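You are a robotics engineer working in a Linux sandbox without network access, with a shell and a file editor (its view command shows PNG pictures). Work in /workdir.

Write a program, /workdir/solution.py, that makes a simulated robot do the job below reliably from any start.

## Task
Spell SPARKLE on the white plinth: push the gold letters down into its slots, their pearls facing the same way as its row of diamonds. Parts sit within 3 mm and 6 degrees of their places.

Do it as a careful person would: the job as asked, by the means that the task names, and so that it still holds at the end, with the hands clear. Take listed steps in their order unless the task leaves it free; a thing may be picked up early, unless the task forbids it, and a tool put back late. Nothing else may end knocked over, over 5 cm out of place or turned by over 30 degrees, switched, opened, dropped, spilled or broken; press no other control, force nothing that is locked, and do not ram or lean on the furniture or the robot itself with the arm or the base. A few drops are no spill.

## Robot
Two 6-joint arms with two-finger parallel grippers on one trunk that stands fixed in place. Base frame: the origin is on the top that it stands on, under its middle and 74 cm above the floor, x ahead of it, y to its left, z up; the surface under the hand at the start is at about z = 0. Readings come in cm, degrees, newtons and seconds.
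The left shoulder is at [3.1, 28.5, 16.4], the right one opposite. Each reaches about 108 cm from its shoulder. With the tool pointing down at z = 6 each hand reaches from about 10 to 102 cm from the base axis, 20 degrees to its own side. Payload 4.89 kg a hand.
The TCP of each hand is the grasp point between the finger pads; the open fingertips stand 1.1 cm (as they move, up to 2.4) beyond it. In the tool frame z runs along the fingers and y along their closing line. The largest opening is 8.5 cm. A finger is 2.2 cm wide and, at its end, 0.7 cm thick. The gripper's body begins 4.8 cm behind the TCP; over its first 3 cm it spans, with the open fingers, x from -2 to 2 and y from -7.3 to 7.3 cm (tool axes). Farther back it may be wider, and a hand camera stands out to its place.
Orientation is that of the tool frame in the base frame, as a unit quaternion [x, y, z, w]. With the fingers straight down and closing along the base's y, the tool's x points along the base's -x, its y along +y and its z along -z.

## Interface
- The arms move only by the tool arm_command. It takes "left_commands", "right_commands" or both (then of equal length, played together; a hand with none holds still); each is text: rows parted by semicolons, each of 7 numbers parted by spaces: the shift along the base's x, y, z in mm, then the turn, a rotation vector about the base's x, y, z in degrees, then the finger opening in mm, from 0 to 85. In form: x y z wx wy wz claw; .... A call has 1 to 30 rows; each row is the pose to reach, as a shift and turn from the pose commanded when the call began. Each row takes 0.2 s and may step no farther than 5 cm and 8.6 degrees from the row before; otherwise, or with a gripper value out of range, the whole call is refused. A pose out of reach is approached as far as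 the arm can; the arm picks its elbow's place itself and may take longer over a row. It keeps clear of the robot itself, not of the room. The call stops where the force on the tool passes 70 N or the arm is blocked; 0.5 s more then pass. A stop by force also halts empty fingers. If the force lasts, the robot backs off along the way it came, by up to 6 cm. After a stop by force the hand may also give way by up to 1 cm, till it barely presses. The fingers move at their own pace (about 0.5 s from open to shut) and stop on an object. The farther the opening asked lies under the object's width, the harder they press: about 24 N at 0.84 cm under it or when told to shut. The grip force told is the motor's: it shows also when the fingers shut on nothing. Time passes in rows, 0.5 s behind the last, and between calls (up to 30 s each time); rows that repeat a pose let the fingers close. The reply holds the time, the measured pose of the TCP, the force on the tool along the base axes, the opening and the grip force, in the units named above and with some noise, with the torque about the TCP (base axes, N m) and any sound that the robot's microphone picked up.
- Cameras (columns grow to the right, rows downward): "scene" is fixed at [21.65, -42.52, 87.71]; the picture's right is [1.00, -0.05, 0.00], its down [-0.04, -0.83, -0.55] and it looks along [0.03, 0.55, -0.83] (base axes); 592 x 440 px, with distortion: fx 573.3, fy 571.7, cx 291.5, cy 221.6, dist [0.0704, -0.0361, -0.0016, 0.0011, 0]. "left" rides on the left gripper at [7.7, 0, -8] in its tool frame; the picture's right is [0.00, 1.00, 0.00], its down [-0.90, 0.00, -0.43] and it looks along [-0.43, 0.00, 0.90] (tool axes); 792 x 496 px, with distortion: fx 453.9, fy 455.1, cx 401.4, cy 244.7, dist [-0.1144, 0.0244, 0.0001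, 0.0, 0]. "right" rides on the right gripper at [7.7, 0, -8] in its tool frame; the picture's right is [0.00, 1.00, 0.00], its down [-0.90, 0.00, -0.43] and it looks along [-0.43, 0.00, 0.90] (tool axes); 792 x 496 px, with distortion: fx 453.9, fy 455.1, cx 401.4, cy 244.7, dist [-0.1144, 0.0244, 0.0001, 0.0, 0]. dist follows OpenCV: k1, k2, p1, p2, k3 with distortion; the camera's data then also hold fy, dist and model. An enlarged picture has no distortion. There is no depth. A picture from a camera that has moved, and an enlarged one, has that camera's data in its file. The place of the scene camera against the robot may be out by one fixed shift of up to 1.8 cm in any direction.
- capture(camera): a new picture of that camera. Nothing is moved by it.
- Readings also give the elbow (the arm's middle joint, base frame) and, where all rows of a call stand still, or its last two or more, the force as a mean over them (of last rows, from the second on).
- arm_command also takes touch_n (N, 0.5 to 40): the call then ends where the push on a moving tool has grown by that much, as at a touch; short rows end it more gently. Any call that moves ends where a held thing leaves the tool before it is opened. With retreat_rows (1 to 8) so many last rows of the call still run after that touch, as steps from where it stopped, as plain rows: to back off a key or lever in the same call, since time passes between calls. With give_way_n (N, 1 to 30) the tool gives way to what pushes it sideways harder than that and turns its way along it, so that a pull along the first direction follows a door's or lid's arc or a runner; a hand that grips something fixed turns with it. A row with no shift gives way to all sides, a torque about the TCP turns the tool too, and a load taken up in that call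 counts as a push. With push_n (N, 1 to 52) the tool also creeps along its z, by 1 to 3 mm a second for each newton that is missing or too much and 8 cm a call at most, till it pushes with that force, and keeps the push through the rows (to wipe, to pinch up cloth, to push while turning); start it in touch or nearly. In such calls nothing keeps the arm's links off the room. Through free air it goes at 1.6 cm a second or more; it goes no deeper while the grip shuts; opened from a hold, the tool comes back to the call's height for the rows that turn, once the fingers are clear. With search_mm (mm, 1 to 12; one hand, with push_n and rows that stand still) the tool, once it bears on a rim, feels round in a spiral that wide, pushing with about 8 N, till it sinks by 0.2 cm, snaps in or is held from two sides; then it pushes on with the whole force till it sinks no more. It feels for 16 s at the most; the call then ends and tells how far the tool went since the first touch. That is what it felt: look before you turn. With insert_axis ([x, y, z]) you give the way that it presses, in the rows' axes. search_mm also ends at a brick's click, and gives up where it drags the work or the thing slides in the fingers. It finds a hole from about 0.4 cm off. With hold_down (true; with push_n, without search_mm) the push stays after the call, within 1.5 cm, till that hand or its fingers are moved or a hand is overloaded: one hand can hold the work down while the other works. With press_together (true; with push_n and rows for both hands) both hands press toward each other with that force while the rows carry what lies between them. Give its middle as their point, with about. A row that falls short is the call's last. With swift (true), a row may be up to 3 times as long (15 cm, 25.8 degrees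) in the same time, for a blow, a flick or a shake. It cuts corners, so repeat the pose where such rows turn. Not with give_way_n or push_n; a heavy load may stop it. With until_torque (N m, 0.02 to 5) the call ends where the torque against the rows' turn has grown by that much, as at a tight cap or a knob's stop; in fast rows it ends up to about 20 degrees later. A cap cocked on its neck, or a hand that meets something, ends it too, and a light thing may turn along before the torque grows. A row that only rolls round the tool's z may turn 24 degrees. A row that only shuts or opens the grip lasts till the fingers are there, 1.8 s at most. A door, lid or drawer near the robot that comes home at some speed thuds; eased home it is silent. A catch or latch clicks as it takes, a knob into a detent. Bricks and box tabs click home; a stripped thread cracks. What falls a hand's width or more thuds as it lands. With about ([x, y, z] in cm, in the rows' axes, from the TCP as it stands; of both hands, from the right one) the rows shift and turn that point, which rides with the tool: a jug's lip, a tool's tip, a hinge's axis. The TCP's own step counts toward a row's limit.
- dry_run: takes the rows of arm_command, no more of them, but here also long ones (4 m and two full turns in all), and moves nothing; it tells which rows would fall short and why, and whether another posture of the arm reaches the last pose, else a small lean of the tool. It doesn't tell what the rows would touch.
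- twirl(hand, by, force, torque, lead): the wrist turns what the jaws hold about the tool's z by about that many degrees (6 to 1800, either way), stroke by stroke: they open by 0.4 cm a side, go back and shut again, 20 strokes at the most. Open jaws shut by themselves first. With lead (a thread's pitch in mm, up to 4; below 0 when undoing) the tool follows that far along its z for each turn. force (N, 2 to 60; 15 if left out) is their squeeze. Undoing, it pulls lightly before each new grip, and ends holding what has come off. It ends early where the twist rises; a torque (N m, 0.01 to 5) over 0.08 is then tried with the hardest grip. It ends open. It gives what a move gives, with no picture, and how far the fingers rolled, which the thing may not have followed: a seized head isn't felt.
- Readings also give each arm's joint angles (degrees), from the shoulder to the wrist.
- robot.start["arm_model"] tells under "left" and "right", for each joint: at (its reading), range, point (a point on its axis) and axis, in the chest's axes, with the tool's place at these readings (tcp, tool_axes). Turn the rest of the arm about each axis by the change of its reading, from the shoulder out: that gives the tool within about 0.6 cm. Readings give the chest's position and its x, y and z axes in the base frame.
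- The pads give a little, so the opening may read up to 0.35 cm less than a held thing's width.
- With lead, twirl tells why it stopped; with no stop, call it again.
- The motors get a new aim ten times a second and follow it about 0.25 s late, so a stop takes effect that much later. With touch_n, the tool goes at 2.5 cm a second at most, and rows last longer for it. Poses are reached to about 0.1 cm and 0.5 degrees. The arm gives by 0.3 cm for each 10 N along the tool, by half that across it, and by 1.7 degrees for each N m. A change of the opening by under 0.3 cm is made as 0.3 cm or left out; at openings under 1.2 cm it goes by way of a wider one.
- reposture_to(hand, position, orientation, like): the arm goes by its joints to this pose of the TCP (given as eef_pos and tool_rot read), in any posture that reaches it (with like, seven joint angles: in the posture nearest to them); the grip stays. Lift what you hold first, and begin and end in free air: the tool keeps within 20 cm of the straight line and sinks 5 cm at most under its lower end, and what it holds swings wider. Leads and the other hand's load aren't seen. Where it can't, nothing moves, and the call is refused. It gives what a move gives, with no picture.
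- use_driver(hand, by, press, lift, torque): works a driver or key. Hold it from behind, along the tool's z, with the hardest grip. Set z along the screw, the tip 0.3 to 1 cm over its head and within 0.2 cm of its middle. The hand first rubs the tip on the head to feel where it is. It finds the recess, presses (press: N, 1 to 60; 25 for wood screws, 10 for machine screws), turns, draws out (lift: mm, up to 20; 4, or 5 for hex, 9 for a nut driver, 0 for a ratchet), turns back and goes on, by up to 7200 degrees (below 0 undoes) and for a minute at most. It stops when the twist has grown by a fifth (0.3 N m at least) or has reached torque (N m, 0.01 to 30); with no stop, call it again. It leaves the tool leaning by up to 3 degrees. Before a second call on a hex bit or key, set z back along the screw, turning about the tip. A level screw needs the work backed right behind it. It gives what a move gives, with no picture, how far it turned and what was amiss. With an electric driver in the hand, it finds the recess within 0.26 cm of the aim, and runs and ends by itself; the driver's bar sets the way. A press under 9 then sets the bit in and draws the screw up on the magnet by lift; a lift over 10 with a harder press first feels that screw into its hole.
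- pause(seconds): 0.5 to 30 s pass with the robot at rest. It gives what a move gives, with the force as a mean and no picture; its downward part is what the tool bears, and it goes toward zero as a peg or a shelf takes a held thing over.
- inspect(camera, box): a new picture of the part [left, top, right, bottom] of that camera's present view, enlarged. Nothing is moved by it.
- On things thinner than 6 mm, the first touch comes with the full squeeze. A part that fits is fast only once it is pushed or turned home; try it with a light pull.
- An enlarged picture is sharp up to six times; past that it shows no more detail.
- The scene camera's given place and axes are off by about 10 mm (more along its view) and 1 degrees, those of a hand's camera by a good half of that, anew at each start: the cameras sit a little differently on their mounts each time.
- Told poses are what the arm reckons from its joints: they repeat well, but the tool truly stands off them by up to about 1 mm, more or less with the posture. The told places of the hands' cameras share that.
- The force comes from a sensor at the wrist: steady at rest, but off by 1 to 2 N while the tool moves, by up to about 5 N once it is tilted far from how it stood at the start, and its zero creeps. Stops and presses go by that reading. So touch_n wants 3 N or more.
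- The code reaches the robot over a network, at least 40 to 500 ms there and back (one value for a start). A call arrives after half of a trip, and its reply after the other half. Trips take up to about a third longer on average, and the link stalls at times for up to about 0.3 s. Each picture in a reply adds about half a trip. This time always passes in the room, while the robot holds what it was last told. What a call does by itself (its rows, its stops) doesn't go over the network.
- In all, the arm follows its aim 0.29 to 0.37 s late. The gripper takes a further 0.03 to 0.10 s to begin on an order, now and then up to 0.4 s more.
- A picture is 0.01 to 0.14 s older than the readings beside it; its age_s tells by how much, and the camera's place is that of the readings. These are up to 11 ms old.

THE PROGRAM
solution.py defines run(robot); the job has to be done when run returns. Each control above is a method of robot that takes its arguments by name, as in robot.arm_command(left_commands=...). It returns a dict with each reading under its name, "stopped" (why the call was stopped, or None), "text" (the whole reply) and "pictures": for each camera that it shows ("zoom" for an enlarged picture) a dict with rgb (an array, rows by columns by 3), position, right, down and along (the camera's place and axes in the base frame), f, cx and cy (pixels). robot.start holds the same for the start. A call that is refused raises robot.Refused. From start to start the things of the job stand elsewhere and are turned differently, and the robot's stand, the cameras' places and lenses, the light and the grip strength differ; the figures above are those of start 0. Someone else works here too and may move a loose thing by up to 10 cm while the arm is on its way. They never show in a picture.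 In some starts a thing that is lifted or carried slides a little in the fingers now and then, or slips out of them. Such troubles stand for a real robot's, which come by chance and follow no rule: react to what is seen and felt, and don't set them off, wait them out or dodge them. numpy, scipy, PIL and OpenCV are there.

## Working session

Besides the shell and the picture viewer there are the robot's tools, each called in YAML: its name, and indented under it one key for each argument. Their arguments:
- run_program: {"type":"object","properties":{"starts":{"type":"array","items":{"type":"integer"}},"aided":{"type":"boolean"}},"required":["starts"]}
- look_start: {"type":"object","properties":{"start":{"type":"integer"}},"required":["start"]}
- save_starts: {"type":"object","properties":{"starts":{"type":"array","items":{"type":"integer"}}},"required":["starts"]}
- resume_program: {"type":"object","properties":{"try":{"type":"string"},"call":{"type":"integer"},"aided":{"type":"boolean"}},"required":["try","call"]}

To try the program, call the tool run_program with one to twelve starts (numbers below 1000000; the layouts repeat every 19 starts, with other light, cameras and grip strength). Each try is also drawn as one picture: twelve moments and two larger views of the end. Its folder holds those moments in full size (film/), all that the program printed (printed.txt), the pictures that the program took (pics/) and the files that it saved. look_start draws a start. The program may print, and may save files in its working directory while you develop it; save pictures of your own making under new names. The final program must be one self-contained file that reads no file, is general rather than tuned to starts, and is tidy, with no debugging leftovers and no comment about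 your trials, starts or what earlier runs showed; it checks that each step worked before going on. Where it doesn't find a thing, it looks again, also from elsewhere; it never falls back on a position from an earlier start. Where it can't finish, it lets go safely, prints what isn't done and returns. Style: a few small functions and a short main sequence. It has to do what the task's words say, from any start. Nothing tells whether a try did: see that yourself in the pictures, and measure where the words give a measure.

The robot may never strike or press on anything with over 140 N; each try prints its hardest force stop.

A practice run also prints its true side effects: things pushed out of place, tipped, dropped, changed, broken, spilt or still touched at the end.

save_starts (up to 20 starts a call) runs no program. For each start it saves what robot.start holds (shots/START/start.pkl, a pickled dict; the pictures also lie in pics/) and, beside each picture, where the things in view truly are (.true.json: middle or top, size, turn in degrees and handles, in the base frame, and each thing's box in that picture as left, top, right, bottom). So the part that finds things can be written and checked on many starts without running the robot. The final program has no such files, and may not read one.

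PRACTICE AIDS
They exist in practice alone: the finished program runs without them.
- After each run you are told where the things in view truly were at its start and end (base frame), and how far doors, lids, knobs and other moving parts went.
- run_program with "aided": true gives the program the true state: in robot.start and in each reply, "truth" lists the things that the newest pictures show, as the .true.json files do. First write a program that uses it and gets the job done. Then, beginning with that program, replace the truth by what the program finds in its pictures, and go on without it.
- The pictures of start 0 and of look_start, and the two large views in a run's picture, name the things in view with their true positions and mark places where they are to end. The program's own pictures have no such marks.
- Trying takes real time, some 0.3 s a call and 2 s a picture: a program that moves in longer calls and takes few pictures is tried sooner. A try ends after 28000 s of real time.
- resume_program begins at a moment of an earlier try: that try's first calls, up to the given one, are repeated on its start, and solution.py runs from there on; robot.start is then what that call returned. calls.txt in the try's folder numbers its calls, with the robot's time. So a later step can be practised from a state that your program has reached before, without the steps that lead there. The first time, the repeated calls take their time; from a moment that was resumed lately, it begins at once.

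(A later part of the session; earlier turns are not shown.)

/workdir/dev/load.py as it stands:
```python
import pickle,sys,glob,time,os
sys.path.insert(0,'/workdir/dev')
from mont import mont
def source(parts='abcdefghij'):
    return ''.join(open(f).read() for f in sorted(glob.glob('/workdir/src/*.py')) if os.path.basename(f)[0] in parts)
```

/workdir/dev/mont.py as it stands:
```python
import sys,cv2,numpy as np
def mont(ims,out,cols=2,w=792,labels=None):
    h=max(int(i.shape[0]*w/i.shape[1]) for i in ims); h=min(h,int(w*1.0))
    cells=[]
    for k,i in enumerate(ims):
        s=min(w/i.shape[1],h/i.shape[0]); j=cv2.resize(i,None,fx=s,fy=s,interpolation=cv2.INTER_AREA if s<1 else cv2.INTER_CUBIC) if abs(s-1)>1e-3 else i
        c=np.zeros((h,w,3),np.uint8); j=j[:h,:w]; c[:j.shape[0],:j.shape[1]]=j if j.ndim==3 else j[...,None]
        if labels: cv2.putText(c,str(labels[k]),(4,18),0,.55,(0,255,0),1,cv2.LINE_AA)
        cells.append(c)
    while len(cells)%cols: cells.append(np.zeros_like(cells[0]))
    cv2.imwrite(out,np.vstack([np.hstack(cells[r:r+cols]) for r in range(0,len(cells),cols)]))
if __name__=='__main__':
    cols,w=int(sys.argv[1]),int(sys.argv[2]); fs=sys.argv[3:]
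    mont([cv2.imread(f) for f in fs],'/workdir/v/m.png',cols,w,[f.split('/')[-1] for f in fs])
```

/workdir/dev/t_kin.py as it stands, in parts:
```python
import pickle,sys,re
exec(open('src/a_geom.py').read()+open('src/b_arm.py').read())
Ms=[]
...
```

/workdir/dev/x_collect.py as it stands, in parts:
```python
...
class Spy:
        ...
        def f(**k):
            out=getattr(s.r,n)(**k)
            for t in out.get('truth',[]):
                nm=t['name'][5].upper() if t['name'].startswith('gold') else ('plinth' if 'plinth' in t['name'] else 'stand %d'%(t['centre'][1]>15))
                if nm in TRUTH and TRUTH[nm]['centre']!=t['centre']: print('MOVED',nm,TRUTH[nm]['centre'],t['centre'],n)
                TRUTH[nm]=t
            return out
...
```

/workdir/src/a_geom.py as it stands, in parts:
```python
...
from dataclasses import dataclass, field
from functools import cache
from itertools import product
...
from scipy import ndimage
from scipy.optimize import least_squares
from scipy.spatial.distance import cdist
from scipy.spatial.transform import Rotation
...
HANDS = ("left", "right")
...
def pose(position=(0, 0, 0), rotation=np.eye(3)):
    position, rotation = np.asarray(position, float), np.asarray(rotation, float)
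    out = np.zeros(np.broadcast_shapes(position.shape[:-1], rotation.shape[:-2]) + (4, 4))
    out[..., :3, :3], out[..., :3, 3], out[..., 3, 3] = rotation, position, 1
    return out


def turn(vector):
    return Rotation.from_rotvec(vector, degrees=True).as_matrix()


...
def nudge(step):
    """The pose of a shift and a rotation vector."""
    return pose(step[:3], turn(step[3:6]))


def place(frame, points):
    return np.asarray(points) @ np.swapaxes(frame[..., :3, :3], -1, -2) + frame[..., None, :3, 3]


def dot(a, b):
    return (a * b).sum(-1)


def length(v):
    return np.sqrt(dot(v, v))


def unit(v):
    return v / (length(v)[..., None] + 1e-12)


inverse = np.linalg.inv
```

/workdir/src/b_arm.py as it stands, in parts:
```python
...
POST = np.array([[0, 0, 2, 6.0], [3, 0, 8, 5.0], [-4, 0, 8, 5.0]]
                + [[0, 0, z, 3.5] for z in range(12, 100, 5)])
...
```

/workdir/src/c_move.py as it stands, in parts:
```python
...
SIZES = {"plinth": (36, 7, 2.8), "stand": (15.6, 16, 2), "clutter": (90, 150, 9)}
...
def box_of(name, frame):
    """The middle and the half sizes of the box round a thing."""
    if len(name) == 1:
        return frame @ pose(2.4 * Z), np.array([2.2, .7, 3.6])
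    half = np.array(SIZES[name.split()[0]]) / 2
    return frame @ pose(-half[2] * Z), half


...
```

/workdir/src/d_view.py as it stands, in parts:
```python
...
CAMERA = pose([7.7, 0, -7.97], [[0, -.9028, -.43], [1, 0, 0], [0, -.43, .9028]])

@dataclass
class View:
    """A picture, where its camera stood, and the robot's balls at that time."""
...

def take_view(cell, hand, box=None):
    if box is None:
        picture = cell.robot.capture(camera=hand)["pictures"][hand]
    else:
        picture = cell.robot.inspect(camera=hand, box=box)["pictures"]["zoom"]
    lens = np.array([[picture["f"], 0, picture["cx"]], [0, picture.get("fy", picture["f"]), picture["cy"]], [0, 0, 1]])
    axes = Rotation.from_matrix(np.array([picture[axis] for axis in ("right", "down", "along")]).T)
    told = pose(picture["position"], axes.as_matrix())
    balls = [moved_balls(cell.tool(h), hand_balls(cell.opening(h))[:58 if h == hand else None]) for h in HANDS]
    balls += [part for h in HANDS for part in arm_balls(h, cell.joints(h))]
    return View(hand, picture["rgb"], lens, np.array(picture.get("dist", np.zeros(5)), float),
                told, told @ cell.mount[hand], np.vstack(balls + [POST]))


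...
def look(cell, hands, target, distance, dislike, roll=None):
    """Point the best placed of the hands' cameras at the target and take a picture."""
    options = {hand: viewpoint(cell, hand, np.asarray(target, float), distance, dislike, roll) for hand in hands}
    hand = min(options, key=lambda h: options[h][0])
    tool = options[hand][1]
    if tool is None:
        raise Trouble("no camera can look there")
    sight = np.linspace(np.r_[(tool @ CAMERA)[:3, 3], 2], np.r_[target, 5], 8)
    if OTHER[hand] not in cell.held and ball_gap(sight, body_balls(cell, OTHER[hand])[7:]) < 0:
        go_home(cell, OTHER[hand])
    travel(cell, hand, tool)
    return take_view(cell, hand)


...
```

View /workdir/v/m.png

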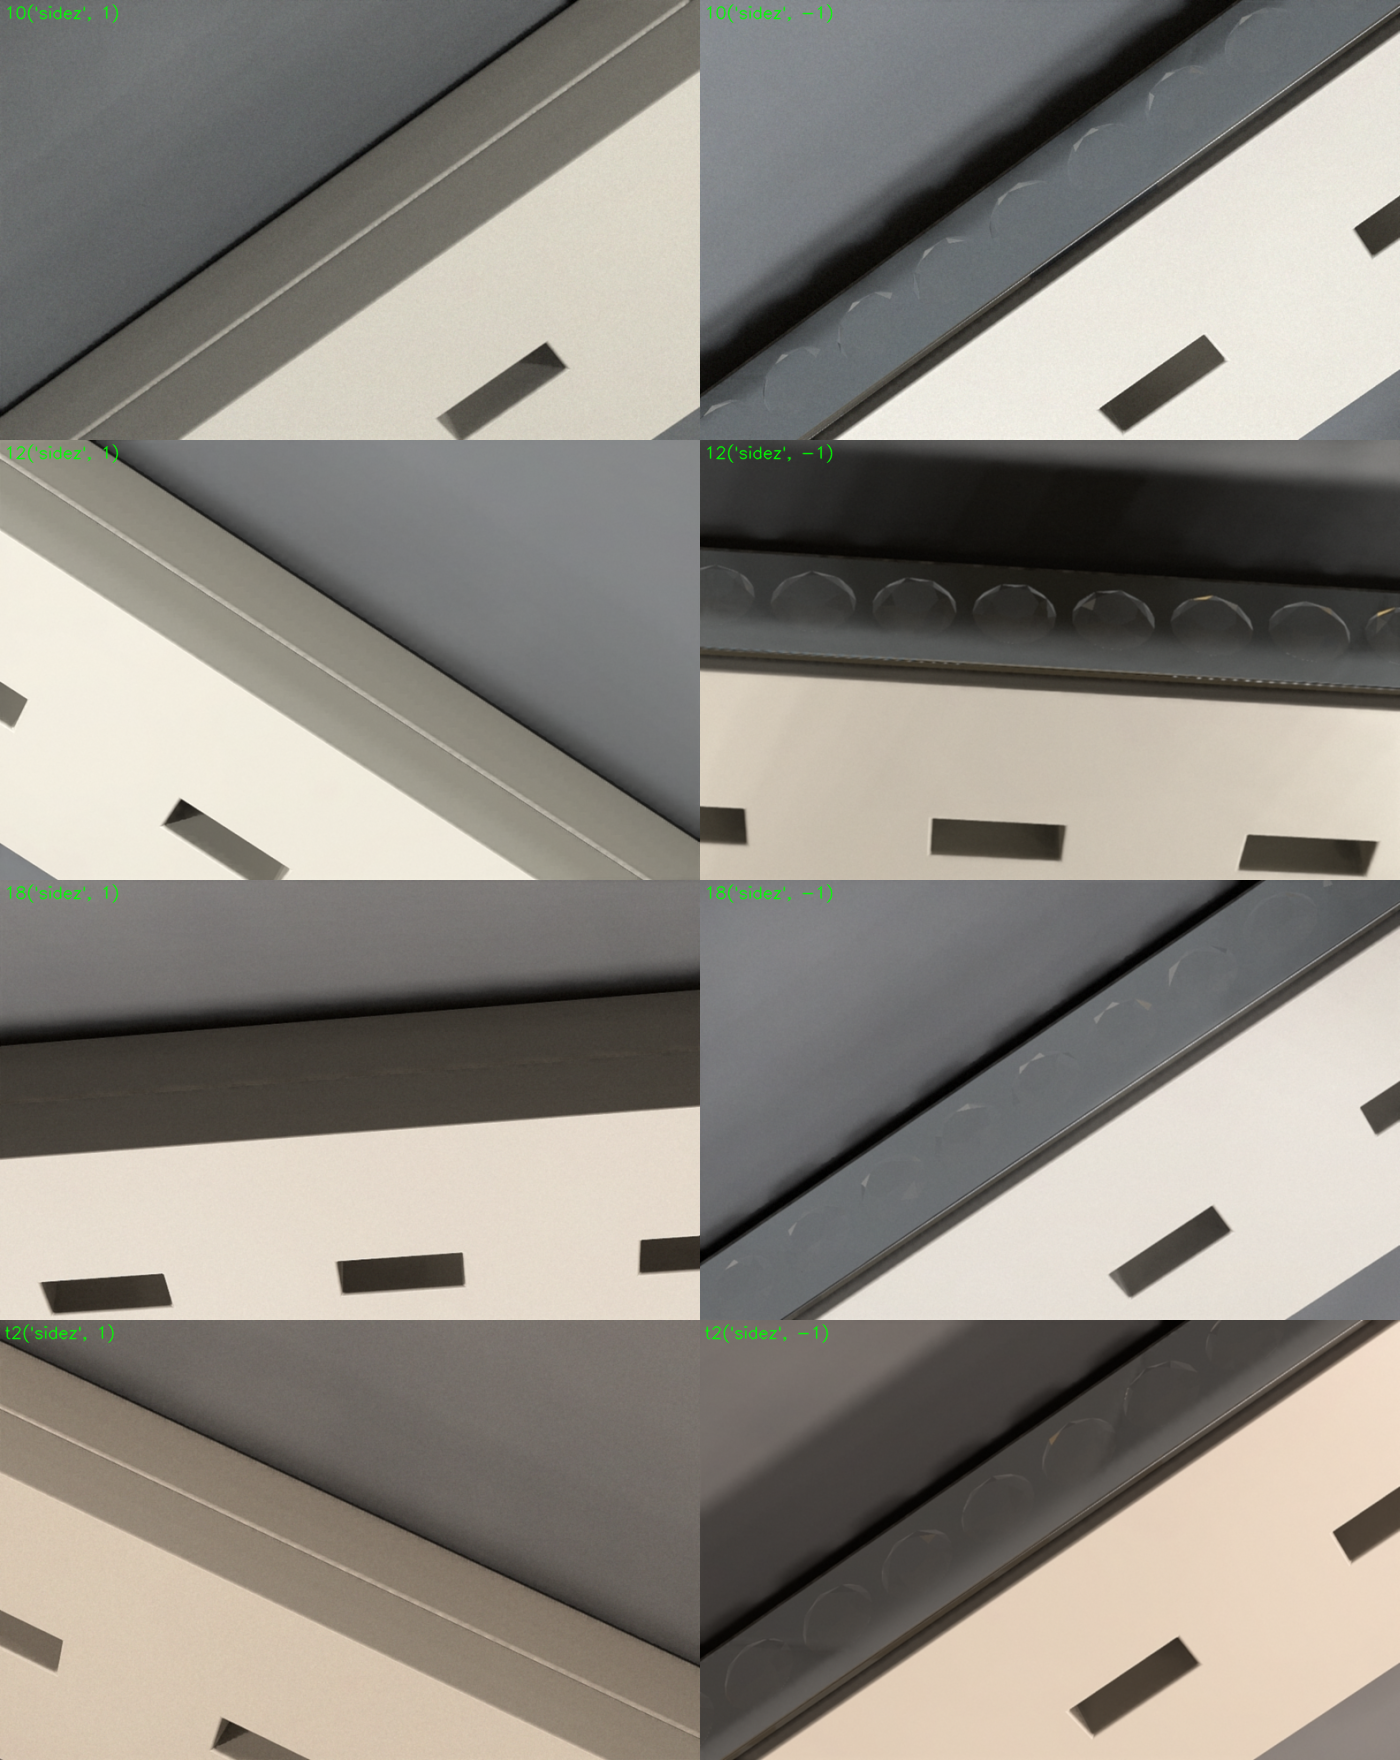

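```bash
cd /workdir; python3 - <<'EOF'
s=open('src/d_view.py').read()
a=s.index('@dataclass\nclass View'); b=s.index('def take_view')
s=s[:a]+'''def disc(radius):
    return cv2.getStructuringElement(cv2.MORPH_ELLIPSE, (2 * int(radius) + 1,) * 2)


def sample(image, pixels, outside=0):
    """The image's values at pixel positions of any shape."""
    flat = pixels.reshape(-1, 2).astype(np.float32)
    rows = np.pad(flat, ((0, -len(flat) % 512 + 512), (0, 0))).reshape(-1, 512, 2)
    values = cv2.remap(image, rows, None, cv2.INTER_LINEAR, borderValue=outside)
    return values.reshape(-1, *image.shape[2:])[:len(flat)].reshape(pixels.shape[:-1] + image.shape[2:])


@dataclass
class View:
    """A picture, where its camera stood, and the robot's balls at that time."""
    hand: str
    rgb: np.ndarray
    lens: np.ndarray
    bend: np.ndarray
    told: np.ndarray
    camera: np.ndarray
    robot: np.ndarray
    distance: float = 25

    @property
    def eye(self):
        return self.camera[:3, 3]

    def scale(self, point):
        """Pixels to the cm at a point."""
        return self.lens[0, 0] / max((point - self.eye) @ self.camera[:3, 2], 1)

    def pixels(self, points):
        local = (points - self.eye) @ self.camera[:3, :3]
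        flat = local[..., :2] / np.maximum(local[..., 2:], .5)
        square = np.minimum(dot(flat, flat), 2)[..., None]
        return flat * (1 + self.bend[0] * square + self.bend[1] * square**2) * self.lens.diagonal()[:2] + self.lens[:2, 2]

    @cached_property
    def smooth(self):
        return cv2.GaussianBlur(self.rgb.astype(np.float32), (0, 0), .7)

    @cached_property
    def light(self):
        return self.smooth.mean(-1)

    @cached_property
    def warmth(self):
        """How much yellower than the grey table each pixel is."""
        yellow = self.smooth[..., :2].mean(-1) - self.smooth[..., 2]
        tint = (yellow / (self.light + 1))[(self.light > 50) & (self.free > 0)]
        grey = np.median(tint[tint < np.percentile(tint, 20) + .1]) if tint.size else 0
        return yellow - np.float32(grey) * self.light

    @cached_property
    def gold(self):
        """From 0 to 1: whether a pixel shows a letter, by its colour or as a narrow bright strip."""
        scale = self.lens[0, 0] / self.distance
        colour = (self.warmth / (self.light + 40) - .17) / .12
        ground = cv2.morphologyEx(self.light, cv2.MORPH_OPEN, np.ones((int(2.2 * scale) | 1,) * 2, np.uint8))
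        shine = np.minimum(((self.light - ground) / (self.light + 20) - .1) / .1, (self.light - 170) / 30)
        return cv2.morphologyEx(np.clip(np.maximum(colour, shine), 0, 1), cv2.MORPH_CLOSE, disc(.22 * scale + 1))

    def uncovered(self, balls):
        mask = np.ones(self.rgb.shape[:2], np.float32)
        for ball, (u, v) in zip(balls, self.pixels(balls[:, :3])):
            depth = (ball[:3] - self.eye) @ self.camera[:3, 2]
            if depth > ball[3]:
                cv2.circle(mask, (int(u), int(v)), int(self.lens[0, 0] * ball[3] / depth) + 4, 0, -1)
        return mask

    @cached_property
    def free(self):
        """1 where the robot is not in the picture."""
        return self.uncovered(self.robot)

    def sees(self, points, boxes=()):
        """Whether points are in the picture and behind neither the robot nor one of the boxes."""
        rays = points - self.eye
        reach, way = length(rays)[:, None], unit(rays)
        centres = self.robot[:, :3] - self.eye
        along = way @ centres.T
        hit = (dot(centres, centres) - along**2 < (self.robot[:, 3] + .15)**2) & (along > 0) & (along < reach + .3)
        seen = ~hit.any(1) & (sample(np.ones_like(self.light[6:-6, 6:-6]), self.pixels(points) - 6) > .99)
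        for centre, half in boxes:
            eye, ray = place(inverse(centre), [self.eye]), rays @ centre[:3, :3] + 1e-9
            near, far = np.sort([(-half - eye) / ray, (half - eye) / ray], axis=0)
            seen &= (near.max(1) > np.minimum(far.min(1), 1)) | (far.min(1) < 0)
        return seen


'''+s[b:]
s=s.replace('def take_view(cell, hand, box=None):','def take_view(cell, hand, distance, box=None):').replace('np.vstack(balls + [POST]))','np.vstack(balls + [POST]), distance)').replace('return take_view(cell, hand)','return take_view(cell, hand, length((tool @ CAMERA)[:3, 3] - target))')
open('src/d_view.py','w').write(s)
s=open('src/a_geom.py').read().replace('from functools import cache','from functools import cache, cached_property').replace('from scipy.optimize import least_squares\n','')
open('src/a_geom.py','w').write(s)
EOF
cat > src/e_shape.py <<'EOF'
# ---------------------------------------------------------------- shapes, and fitting them to pictures

STROKE = .475  # half the width of a letter's strokes
BOWL = [(-1.4, 5.5), (.2, 5.5), (1.1, 5.1), (1.45, 4.25), (1.1, 3.37), (.2, 3), (-1.4, 3)]
STEM = [(-1.4, .55), (-1.4, 5.5)]
STROKES = {
    "S": [[(1.3, 4.7), (.75, 5.3), (0, 5.5), (-.75, 5.3), (-1.3, 4.6), (-1.1, 3.65), (0, 3.2), (1.1, 2.75),
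           (1.3, 1.75), (.75, 1.1), (0, .9), (-.75, 1.1), (-1.3, 1.7)]],
    "P": [STEM, BOWL],
    "A": [[(-1.5, .55), (-.17, 5.5), (.17, 5.5), (1.5, .55)], [(-1, 2.25), (1, 2.25)]],
    "R": [STEM, BOWL, [(-.1, 3), (1.35, .55)]],
    "K": [STEM, [(1.3, 5.5), (-1.1, 3)], [(-.45, 3.6), (1.35, .55)]],
    "L": [STEM, [(-1.4, .92), (1.45, .92)]],
    "E": [STEM, [(-1.4, 5.5), (1.45, 5.5)], [(-1.4, 3.2), (.9, 3.2)], [(-1.4, .92), (1.45, .92)]],
    "T": [[(0, .55), (0, 5.5)], [(-1.45, 5.5), (1.45, 5.5)]],
}
SLOTS = 5.0 * np.arange(-3, 4)
SLOT = (2.12, .92)


def rectangle(left, right, low, high):
    return np.array([(left, low), (right, low), (right, high), (left, high)], float)


def capsule(a, b, radius):
    angles = np.arctan2(b[1] - a[1], b[0] - a[0]) + np.radians(np.linspace(-90, 90, 6))
    cap = radius * np.c_[np.cos(angles), np.sin(angles)]
    return np.vstack([b + cap, a - cap])


def segments(letter):
    return [np.array(pair) for line in STROKES[letter] for pair in zip(line, line[1:])]


def prisms(letter):
    """A letter as convex outlines in (x, z), each with half its thickness."""
    foot = [(rectangle(-2.2, 2.2, 0, .4), .7), (rectangle(-1, 1, -1.05, 0), .4)]
    return foot + [(capsule(a, b, STROKE), .5) for a, b in segments(letter)]


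def upright(flat, y=0.):
    return np.insert(flat, 1, y, axis=-1)


def spaced(a, b, step):
    count = max(round(length(b - a) / step), 1)
    return a + (np.arange(count)[:, None] + .5) / count * (b - a)


def border(outline, step):
    """Points along an anticlockwise outline, each with the outward normal there."""
    sides = zip(outline, np.roll(outline, -1, 0))
    return np.array([(p, unit(b - a)[::-1] * [1, -1]) for a, b in sides for p in spaced(a, b, step)])


@cache
def letter_edges(letter):
    """Points on a letter's edges, each with the normals of the two faces that meet there."""
    edges = []
    for outline, half in prisms(letter):
        for side in (-1, 1):
            edges += [(upright(p, side * half), upright(n), side * Y) for p, n in border(outline, .25)]
        normals = border(outline, 99)[:, 1]
        for p, n, m in zip(outline, normals, np.roll(normals, 1, 0)):
            edges += [(upright(p, y * half), upright(n), upright(m)) for y in (-.6, -.2, .2, .6)]
    return np.array(edges)


@cache
def letter_hulls(letter):
    """The corners of a letter's convex pieces, its ridges of pearls among them."""
    hulls = [np.vstack([upright(outline, -half), upright(outline, half)]) for outline, half in prisms(letter)]
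    return hulls + [upright(np.vstack([capsule(a, b, .12)]), -.74) for a, b in segments(letter)]


@cache
def centre_lines(letter, step):
    return [upright(spaced(a, b, step)) for a, b in segments(letter)]


def silhouette(view, letter, frame):
    mask = np.zeros(view.rgb.shape[:2], np.uint8)
    hulls = letter_hulls(letter)
    corners = np.round(16 * view.pixels(place(frame, np.vstack(hulls)))).astype(np.int32)
    for piece in np.split(corners, np.cumsum([len(hull) for hull in hulls])[:-1]):
        cv2.fillConvexPoly(mask, cv2.convexHull(piece), 1, shift=4)
    return mask


@cache
def block_edges(kind):
    """Like letter_edges: the rim of a block's top, and the rims of the plinth's slots."""
    long, wide, _ = np.array(SIZES[kind]) / 2
    rims = [border(rectangle(-long, long, -wide, wide), 1)]
    if kind == "plinth":
        rims += [border(rectangle(x - SLOT[0] / 2, x + SLOT[0] / 2, -SLOT[1] / 2, SLOT[1] / 2)[::-1], .3) for x in SLOTS]
    return np.array([((*p, 0), (*n, 0), Z) for p, n in np.vstack(rims)])


def visible_edges(view, name, frame, boxes):
    """The points of a thing's edges that stand out in a view, and their two normals."""
    local = letter_edges(name) if len(name) == 1 else block_edges(name.split()[0])
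    points, first, second = place(frame, local[:, 0]), local[:, 1] @ frame[:3, :3].T, local[:, 2] @ frame[:3, :3].T
    keep = dot(first, view.eye - points) * dot(second, view.eye - points) < 0
    if name == "plinth":
        keep |= (np.abs(local[:, 0, 1]) < 1) & (np.abs(local[:, 0, 0]) < 17)
    elif len(name) > 1:
        points, keep = points - SIZES["stand"][2] * Z * ~keep[:, None], keep | True
    keep[keep] = view.sees(points[keep], boxes)
    return points[keep], first[keep], second[keep]


def edge_response(view, name, line):
    """How much each place on short lines across the edges looks like the thing's edge."""
    def fall(image, span):
        values = sample(image, line)
        return ndimage.gaussian_filter1d(-values, span, axis=1, order=1, mode="nearest") * 5 * span

    if len(name) > 1:
        return fall(view.light, 1.5) * (1 if name == "plinth" else -1) / 60
    change = np.maximum(fall(view.warmth, 1.5), 0) + .5 * np.abs(fall(view.light, 1.5))
    return np.minimum(change / 30, 2) * np.clip(fall(view.gold, 4), 0, 1)


def find_edges(view, name, frame, reach, boxes=()):
    """Edge points, how their image moves across the edge as they shift, how far off it is, and trust."""
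    points, first, second = visible_edges(view, name, frame, boxes)
    centre = view.pixels(points)
    slope = np.stack([view.pixels(points + .01 * axis) - centre for axis in (X, Y, Z)], -1) / .01
    across = unit(dot(slope, np.cross(first, second)[:, None]))[:, ::-1] * [1, -1]
    outward = first + second if len(name) == 1 else first
    across *= np.sign(dot(across, dot(slope, outward[:, None])))[:, None]
    if len(name) == 1:
        keep = sample(silhouette(view, name, frame), centre + 2 * across) == 0
        points, centre, slope, across = points[keep], centre[keep], slope[keep], across[keep]
    reach = max(reach * view.scale(frame[:3, 3]), 2.5)
    offsets = np.arange(-reach - 3, reach + 3, .5)
    response = edge_response(view, name, centre[:, None] + offsets[:, None] * across[:, None])
    response *= np.exp(-.7 * (offsets / reach)**2) * (np.abs(offsets) <= reach)
    best = response.argmax(1)[:, None] if len(points) else np.zeros((0, 1), int)
    near = np.clip(response - .7 * np.take_along_axis(response, best, 1), 0, None)
    near *= np.abs(np.arange(len(offsets)) - best) <= 4
    trust = np.clip(np.take_along_axis(response, best, 1)[:, 0] / .5, 0, 1)
    return points, dot(np.swapaxes(slope, 1, 2), across[:, None]), near @ offsets / (near.sum(1) + 1e-9), trust


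def robust_step(rows, misses, trust, spread):
    """The step that best explains the misses, outliers apart; spread is its prior's size."""
    step, scale = np.zeros(len(spread)), 1.5 * np.median(np.abs(misses[trust > .3]).tolist() + [1]) + .5
    for _ in range(6):
        weight = trust / (1 + ((misses - rows @ step) / scale)**2)
        step = np.linalg.solve(rows.T @ (rows * weight[:, None]) + np.diag(8 / np.square(spread)), rows.T @ (misses * weight))
        scale = max(.7 * scale, .7)
    return step


def motion_rows(points, gradient, pivot):
    return np.c_[gradient, np.radians(np.cross(points - pivot, gradient))]


def moved_about(frame, step, pivot):
    return pose(pivot) @ nudge(step) @ pose(-pivot) @ frame


FREE, ON_TABLE = (3, 3, 3, 30, 30, 30), (3, 3, 1e-4, 1e-4, 1e-4, 30)


def fit(views, name, frame, reaches, spread=FREE, boxes=()):
    """Move a thing's pose onto its edges in the views. Also gives the share of edges found in place."""
    for reach in reaches:
        pivot = box_of(name, frame)[0][:3, 3]
        points, gradient, misses, trust = (np.concatenate(part) for part in zip(
            *(find_edges(view, name, frame, reach, boxes) for view in views)))
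        rows = np.c_[motion_rows(points, gradient, pivot), np.ones(len(points))]
        step = robust_step(rows, misses, trust, np.r_[spread, .5])
        frame = moved_about(frame, step, pivot)
    in_place = np.abs(misses - rows @ step) < .7 + .05 * length(gradient)
    return frame, (trust * in_place).sum() / (len(trust) + 5)


EOF
cat > src/f_find.py <<'EOF'
# ---------------------------------------------------------------- finding the plinth and the stands

GRAIN = .4
TABLE = np.stack(np.meshgrid(np.arange(-8, 68, GRAIN), np.arange(-52, 92, GRAIN), [0.], indexing="ij"), -1)[:, :, 0]


def plan_view(views, height):
    """The log brightness over the table at a height, relative to the table's own."""
    total, count = np.zeros((2,) + TABLE.shape[:2], np.float32)
    for view in views:
        pixels = view.pixels(TABLE + height * Z)
        seen, light = sample(view.free, pixels) > .99, np.log(sample(view.light, pixels) + 10)
        if seen.any():
            total += seen * np.clip(light - np.median(light[seen]), -.9, .6)
            count += seen
    return total / np.maximum(count, 1)


def match_block(plan, kind, yaws):
    """The best match of a block's top, bright with dark slots or dark all over, in a plan view."""
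    long, wide, high = np.array(SIZES[kind]) / [2, 2, 1]
    grid = np.stack(np.meshgrid(*[np.arange(-52, 53) * GRAIN] * 2, [0.], indexing="ij"), -1)[:, :, 0]
    best = -np.inf, None
    for yaw in yaws:
        x, y, _ = np.moveaxis(np.abs(grid @ turn(yaw * Z)), -1, 0)
        beyond = np.maximum(x - long, y - wide)
        inner, ring = beyond < 0, (beyond > 0) & (beyond < 1.6)
        pattern = ring / ring.sum() - inner / inner.sum()
        if kind == "plinth":
            slots = (y < .5) & (np.abs(x[..., None] - SLOTS).min(-1) < 1.1)
            pattern = -pattern + .3 * (inner / inner.sum() - slots / slots.sum())
        score = cv2.filter2D(plan, -1, pattern.astype(np.float32), borderType=cv2.BORDER_CONSTANT)
        at = np.unravel_index(score.argmax(), score.shape)
        if score[at] > best[0]:
            best = score[at], pose(TABLE[at] + high * Z, turn(yaw * Z))
    return best


def find_stands(views):
    plan, stands = plan_view(views, SIZES["stand"][2]), []
    for _ in range(3):
        score, frame = match_block(plan, "stand", np.arange(0, 180, 4))
        if score > .3:
            stands.append(fit(views, "stand", frame, (1, .6, .3), ON_TABLE)[0])
            plan[length(TABLE - frame[:3, 3]) < 11] = 0
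    return stands


def spot_plinth(view, yaws, spread=ON_TABLE, boxes=()):
    """The plinth's pose in one view, and how well it fits."""
    frame = match_block(plan_view([view], SIZES["plinth"][2]), "plinth", yaws)[1]
    return fit([view], "plinth", frame, (1.2, .8, .4, .2, .1), spread, boxes)


def calibrate(views, frames):
    """The camera's true place on its hand and the plinth's pose, from the plinth's pose in each view."""
    found = [find_edges(view, "plinth", frame, .1) for view, frame in zip(views, frames)]
    x, y, _ = np.mean([frame[:3, 3] for frame in frames], 0)
    mount, plinth = np.eye(4), pose([x, y, SIZES["plinth"][2]], turn(heading(frames[0]) * Z))
    for _ in range(5):
        rows, misses = [], []
        for view, frame, (points, gradient, miss, _) in zip(views, frames, found):
            camera = view.told @ mount
            now = place(plinth @ inverse(frame), points)
            local, slope = place(inverse(camera), now), gradient @ view.camera[:3, :3]
            local *= place(inverse(view.camera), points)[:, 2:] / local[:, 2:]
            misses.append(miss - dot(slope, local - place(inverse(view.camera), points)))
            rows.append(np.c_[motion_rows(now, slope @ camera[:3, :3].T, plinth[:3, 3]),
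                              -motion_rows(local, slope, 0), np.ones(len(now))])
        rows, misses, trust = np.vstack(rows), np.concatenate(misses), np.concatenate([f[3] for f in found])
        step = robust_step(rows, misses, trust, np.r_[ON_TABLE, 2, 2, 2, 2, 2, 2, .5])
        plinth, mount = moved_about(plinth, step, plinth[:3, 3]), mount @ nudge(step[6:])
    return mount, plinth, np.percentile(np.abs(misses - rows @ step)[trust > .5], 85)


def heading(frame):
    return np.degrees(np.arctan2(frame[1, 0], frame[0, 0]))


EOF
cat > dev/t_cal.py <<'EOF'
from load import *
exec(source('abcdef'))
def loadrun(d):
    L=pickle.load(open(d+'/log.pkl','rb')); out=[]
    for tag,v,tr in L:
        v=View(**v); v.distance={'survey':48,'cal':30,'side':24,'sidez':24}.get(tag[0],22); out.append((tag,v,tr))
    return out
def draw(view,name,frame,im=None,z=1):
    im=view.rgb[:,:,::-1].copy() if im is None else im
    p,g,m,t=find_edges(view,name,frame,.15)
    for (u,v),tt in zip(view.pixels(p),t): im[int(round(v)),int(round(u))]=(0,255,0) if tt>.5 else (0,0,255)
    return im
if __name__=='__main__':
  ims=[]
  for d in sorted(glob.glob('/workdir/runs/'+sys.argv[1]+'*')):
    L=loadrun(d); t0=time.time()
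    sv=[v for t,v,_ in L if t[0]=='survey']
    sc,P=match_block(plan_view(sv,2.8),'plinth',np.arange(0,180,3)); tr=L[9][2]
    print(d[-8:],'plinth %.2f'%sc,P[:2,3].round(1),heading(P).round(),tr['plinth']['centre'],tr['plinth']['yaw'],'%.1fs'%(time.time()-t0))
    M={}
    for h in HANDS:
        vs=[v for t,v,_ in L if t[0]=='cal' and v.hand==h]; tru=[x['plinth'] for t,v,x in L if t[0]=='cal' and v.hand==h][-1]
        fr=[spot_plinth(v,heading(P)+np.arange(-6,7,3),FREE) for v in vs]
        m,pl,res=calibrate(vs,[f for f,_ in fr]); M[h]=m
        print('  ',h,[round(s,2) for _,s in fr],'mount',m[:3,3].round(2),Rotation.from_matrix(m[:3,:3]).as_rotvec(degrees=True).round(2),'plinth',pl[:2,3].round(2),heading(pl).round(2),tru['centre'],'res %.2f'%res,'%.1fs'%(time.time()-t0))
        for v in vs:
            v.camera=v.told@m; f,s=fit([v],'plinth',pl,(.3,.1),ON_TABLE); print('       ',(f[:2,3]-pl[:2,3]).round(3),round(heading(f)-heading(pl),2),round(s,2),end='')
        print(); ims.append(draw(vs[-1],'plinth',pl))
    for v in sv: v.camera=v.told@M[v.hand]
    print('   stands',[(f[:2,3].round(2),heading(f).round(1)) for f in find_stands(sv)],[(tr[k]['centre'],tr[k]['yaw']) for k in tr if 'stand' in k])
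    pickle.dump(M,open(d+'/mount.pkl','wb'))
  mont(ims[:4],'/workdir/v/m.png',2,792)
EOF
cd dev; python3 t_cal.py 007
```

```text
_start10 plinth 0.71 [26.8 16.8] 78.0 [26.9, 16.9, 1.4] 78.0 0.6s
   left [np.float32(0.98), np.float32(0.96), np.float32(0.97)] mount [-0.28 -0.16  0.57] [-0.23  0.12  0.45] plinth [26.77 16.87] 77.75 [26.9, 16.9, 1.4] res 0.24 0.8s
        [-0.001  0.008] -0.01 0.98        [0.005 0.007] 0.02 0.98        [-0.002 -0.01 ] -0.01 0.97
   right [np.float32(0.98), np.float32(0.98), np.float32(0.97)] mount [ 0.44  0.04 -0.23] [ 0.19 -0.1   0.09] plinth [26.91 16.88] 78.18 [26.9, 16.9, 1.4] res 0.33 1.1s
        [-0.003 -0.005] 0.01 0.98        [0.015 0.003] 0.02 0.98        [-0.02   0.003] 0.0 0.97
   stands [(array([31.89, 46.53]), np.float64(0.7)), (array([ 31.01, -12.64]), np.float64(0.0)), (array([60.33, 84.06]), np.float64(-1.9))] [([31.2, -12.4, 1.0], -90.0), ([32.0, 46.5, 1.0], -90.0)]
_start12 plinth 0.54 [27.2 16. ] 144.0 [27.4, 16.3, 1.4] -35.0 0.5s
   left [np.float32(0.94), np.float32(0.97), np.float32(0.97)] mount [0.44 0.43 0.36] [-0.32  0.59 -0.24] plinth [27.39 16.33] 145.3 [27.4, 16.3, 1.4] res 0.28 0.7s
        [-0.009  0.011] -0.0 0.98        [ 0.026 -0.016] 0.03 0.97        [-0.01  -0.001] -0.03 0.97
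   right [np.float32(0.96), np.float32(0.97), np.float32(0.98)] mount [ 0.41 -0.2  -0.14] [-0.15 -0.2   0.62] plinth [27.32 16.29] 144.59 [27.4, 16.3, 1.4] res 0.32 0.9s
        [0.001 0.   ] -0.0 0.98        [-0.023  0.007] -0.01 0.97        [ 0.023 -0.01 ] 0.01 0.98
   stands [(array([31.95, 46.25]), np.float64(0.3)), (array([ 31.9 , -12.67]), np.float64(-0.4)), (array([60.25, 84.08]), np.float64(-2.0))] [([32.0, -12.5, 1.0], -90.0), ([32.0, 46.5, 1.0], -90.0)]
_start18 plinth 0.63 [24.4 17.2] 96.0 [24.5, 17.3, 1.4] -84.0 0.5s
   left [np.float32(0.98), np.float32(0.97), np.float32(0.94)] mount [ 0.16 -0.06 -1.13] [-0.46 -0.04 -0.88] plinth [24.4  17.34] 96.87 [24.5, 17.3, 1.4] res 0.26 0.7s
        [0.003 0.011] -0.01 0.98        [ 0.003 -0.013] 0.0 0.97        [-0.007  0.004] 0.02 0.97
   right [np.float32(0.98), np.float32(0.96), np.float32(0.95)] mount [-0.65  0.59 -0.78] [0.1  0.89 0.89] plinth [24.5  17.27] 95.33 [24.5, 17.3, 1.4] res 0.40 1.0s
        [-0.001 -0.005] 0.0 0.98        [ 0.016 -0.009] 0.02 0.98        [-0.028  0.038] -0.03 0.96
   stands [(array([31.96, 46.6 ]), np.float64(0.3)), (array([ 32.05, -12.51]), np.float64(89.2)), (array([10.55, 29.38]), np.float64(108.6))] [([32.0, -12.5, 1.0], -90.0), ([32.0, 46.5, 1.0], -90.0)]
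7_start2 plinth 0.52 [33.6 22. ] 156.0 [33.8, 22.0, 1.4] -23.0 0.5s
   left [np.float32(0.98), np.float32(0.97), np.float32(0.97), np.float32(0.98)] mount [ 0.02 -0.22 -0.22] [ 0.46 -0.17  0.14] plinth [33.76 22.11] 156.18 [33.8, 22.0, 1.4] res 0.52 0.8s
        [ 0.015 -0.011] 0.0 0.98        [-0.04   0.008] -0.04 0.97        [0.007 0.013] 0.04 0.97        [ 0.1   -0.043] 0.0 0.98
   right [np.float32(0.97), np.float32(0.98), np.float32(0.94)] mount [0.88 0.25 0.26] [-0.18 -0.24 -1.03] plinth [33.74 21.93] 157.61 [33.8, 22.0, 1.4] res 0.32 1.0s
        [0.003 0.011] 0.02 0.97        [-0.007  0.008] 0.0 0.97        [ 0.008 -0.015] 0.01 0.98
   stands [(array([31.88, 46.43]), np.float64(-0.4)), (array([ 31.87, -12.81]), np.float64(0.8)), (array([60.22, 83.8 ]), np.float64(-1.5))] [([32.0, -12.5, 1.0], -90.0), ([32.0, 46.5, 1.0], -90.0)]
```

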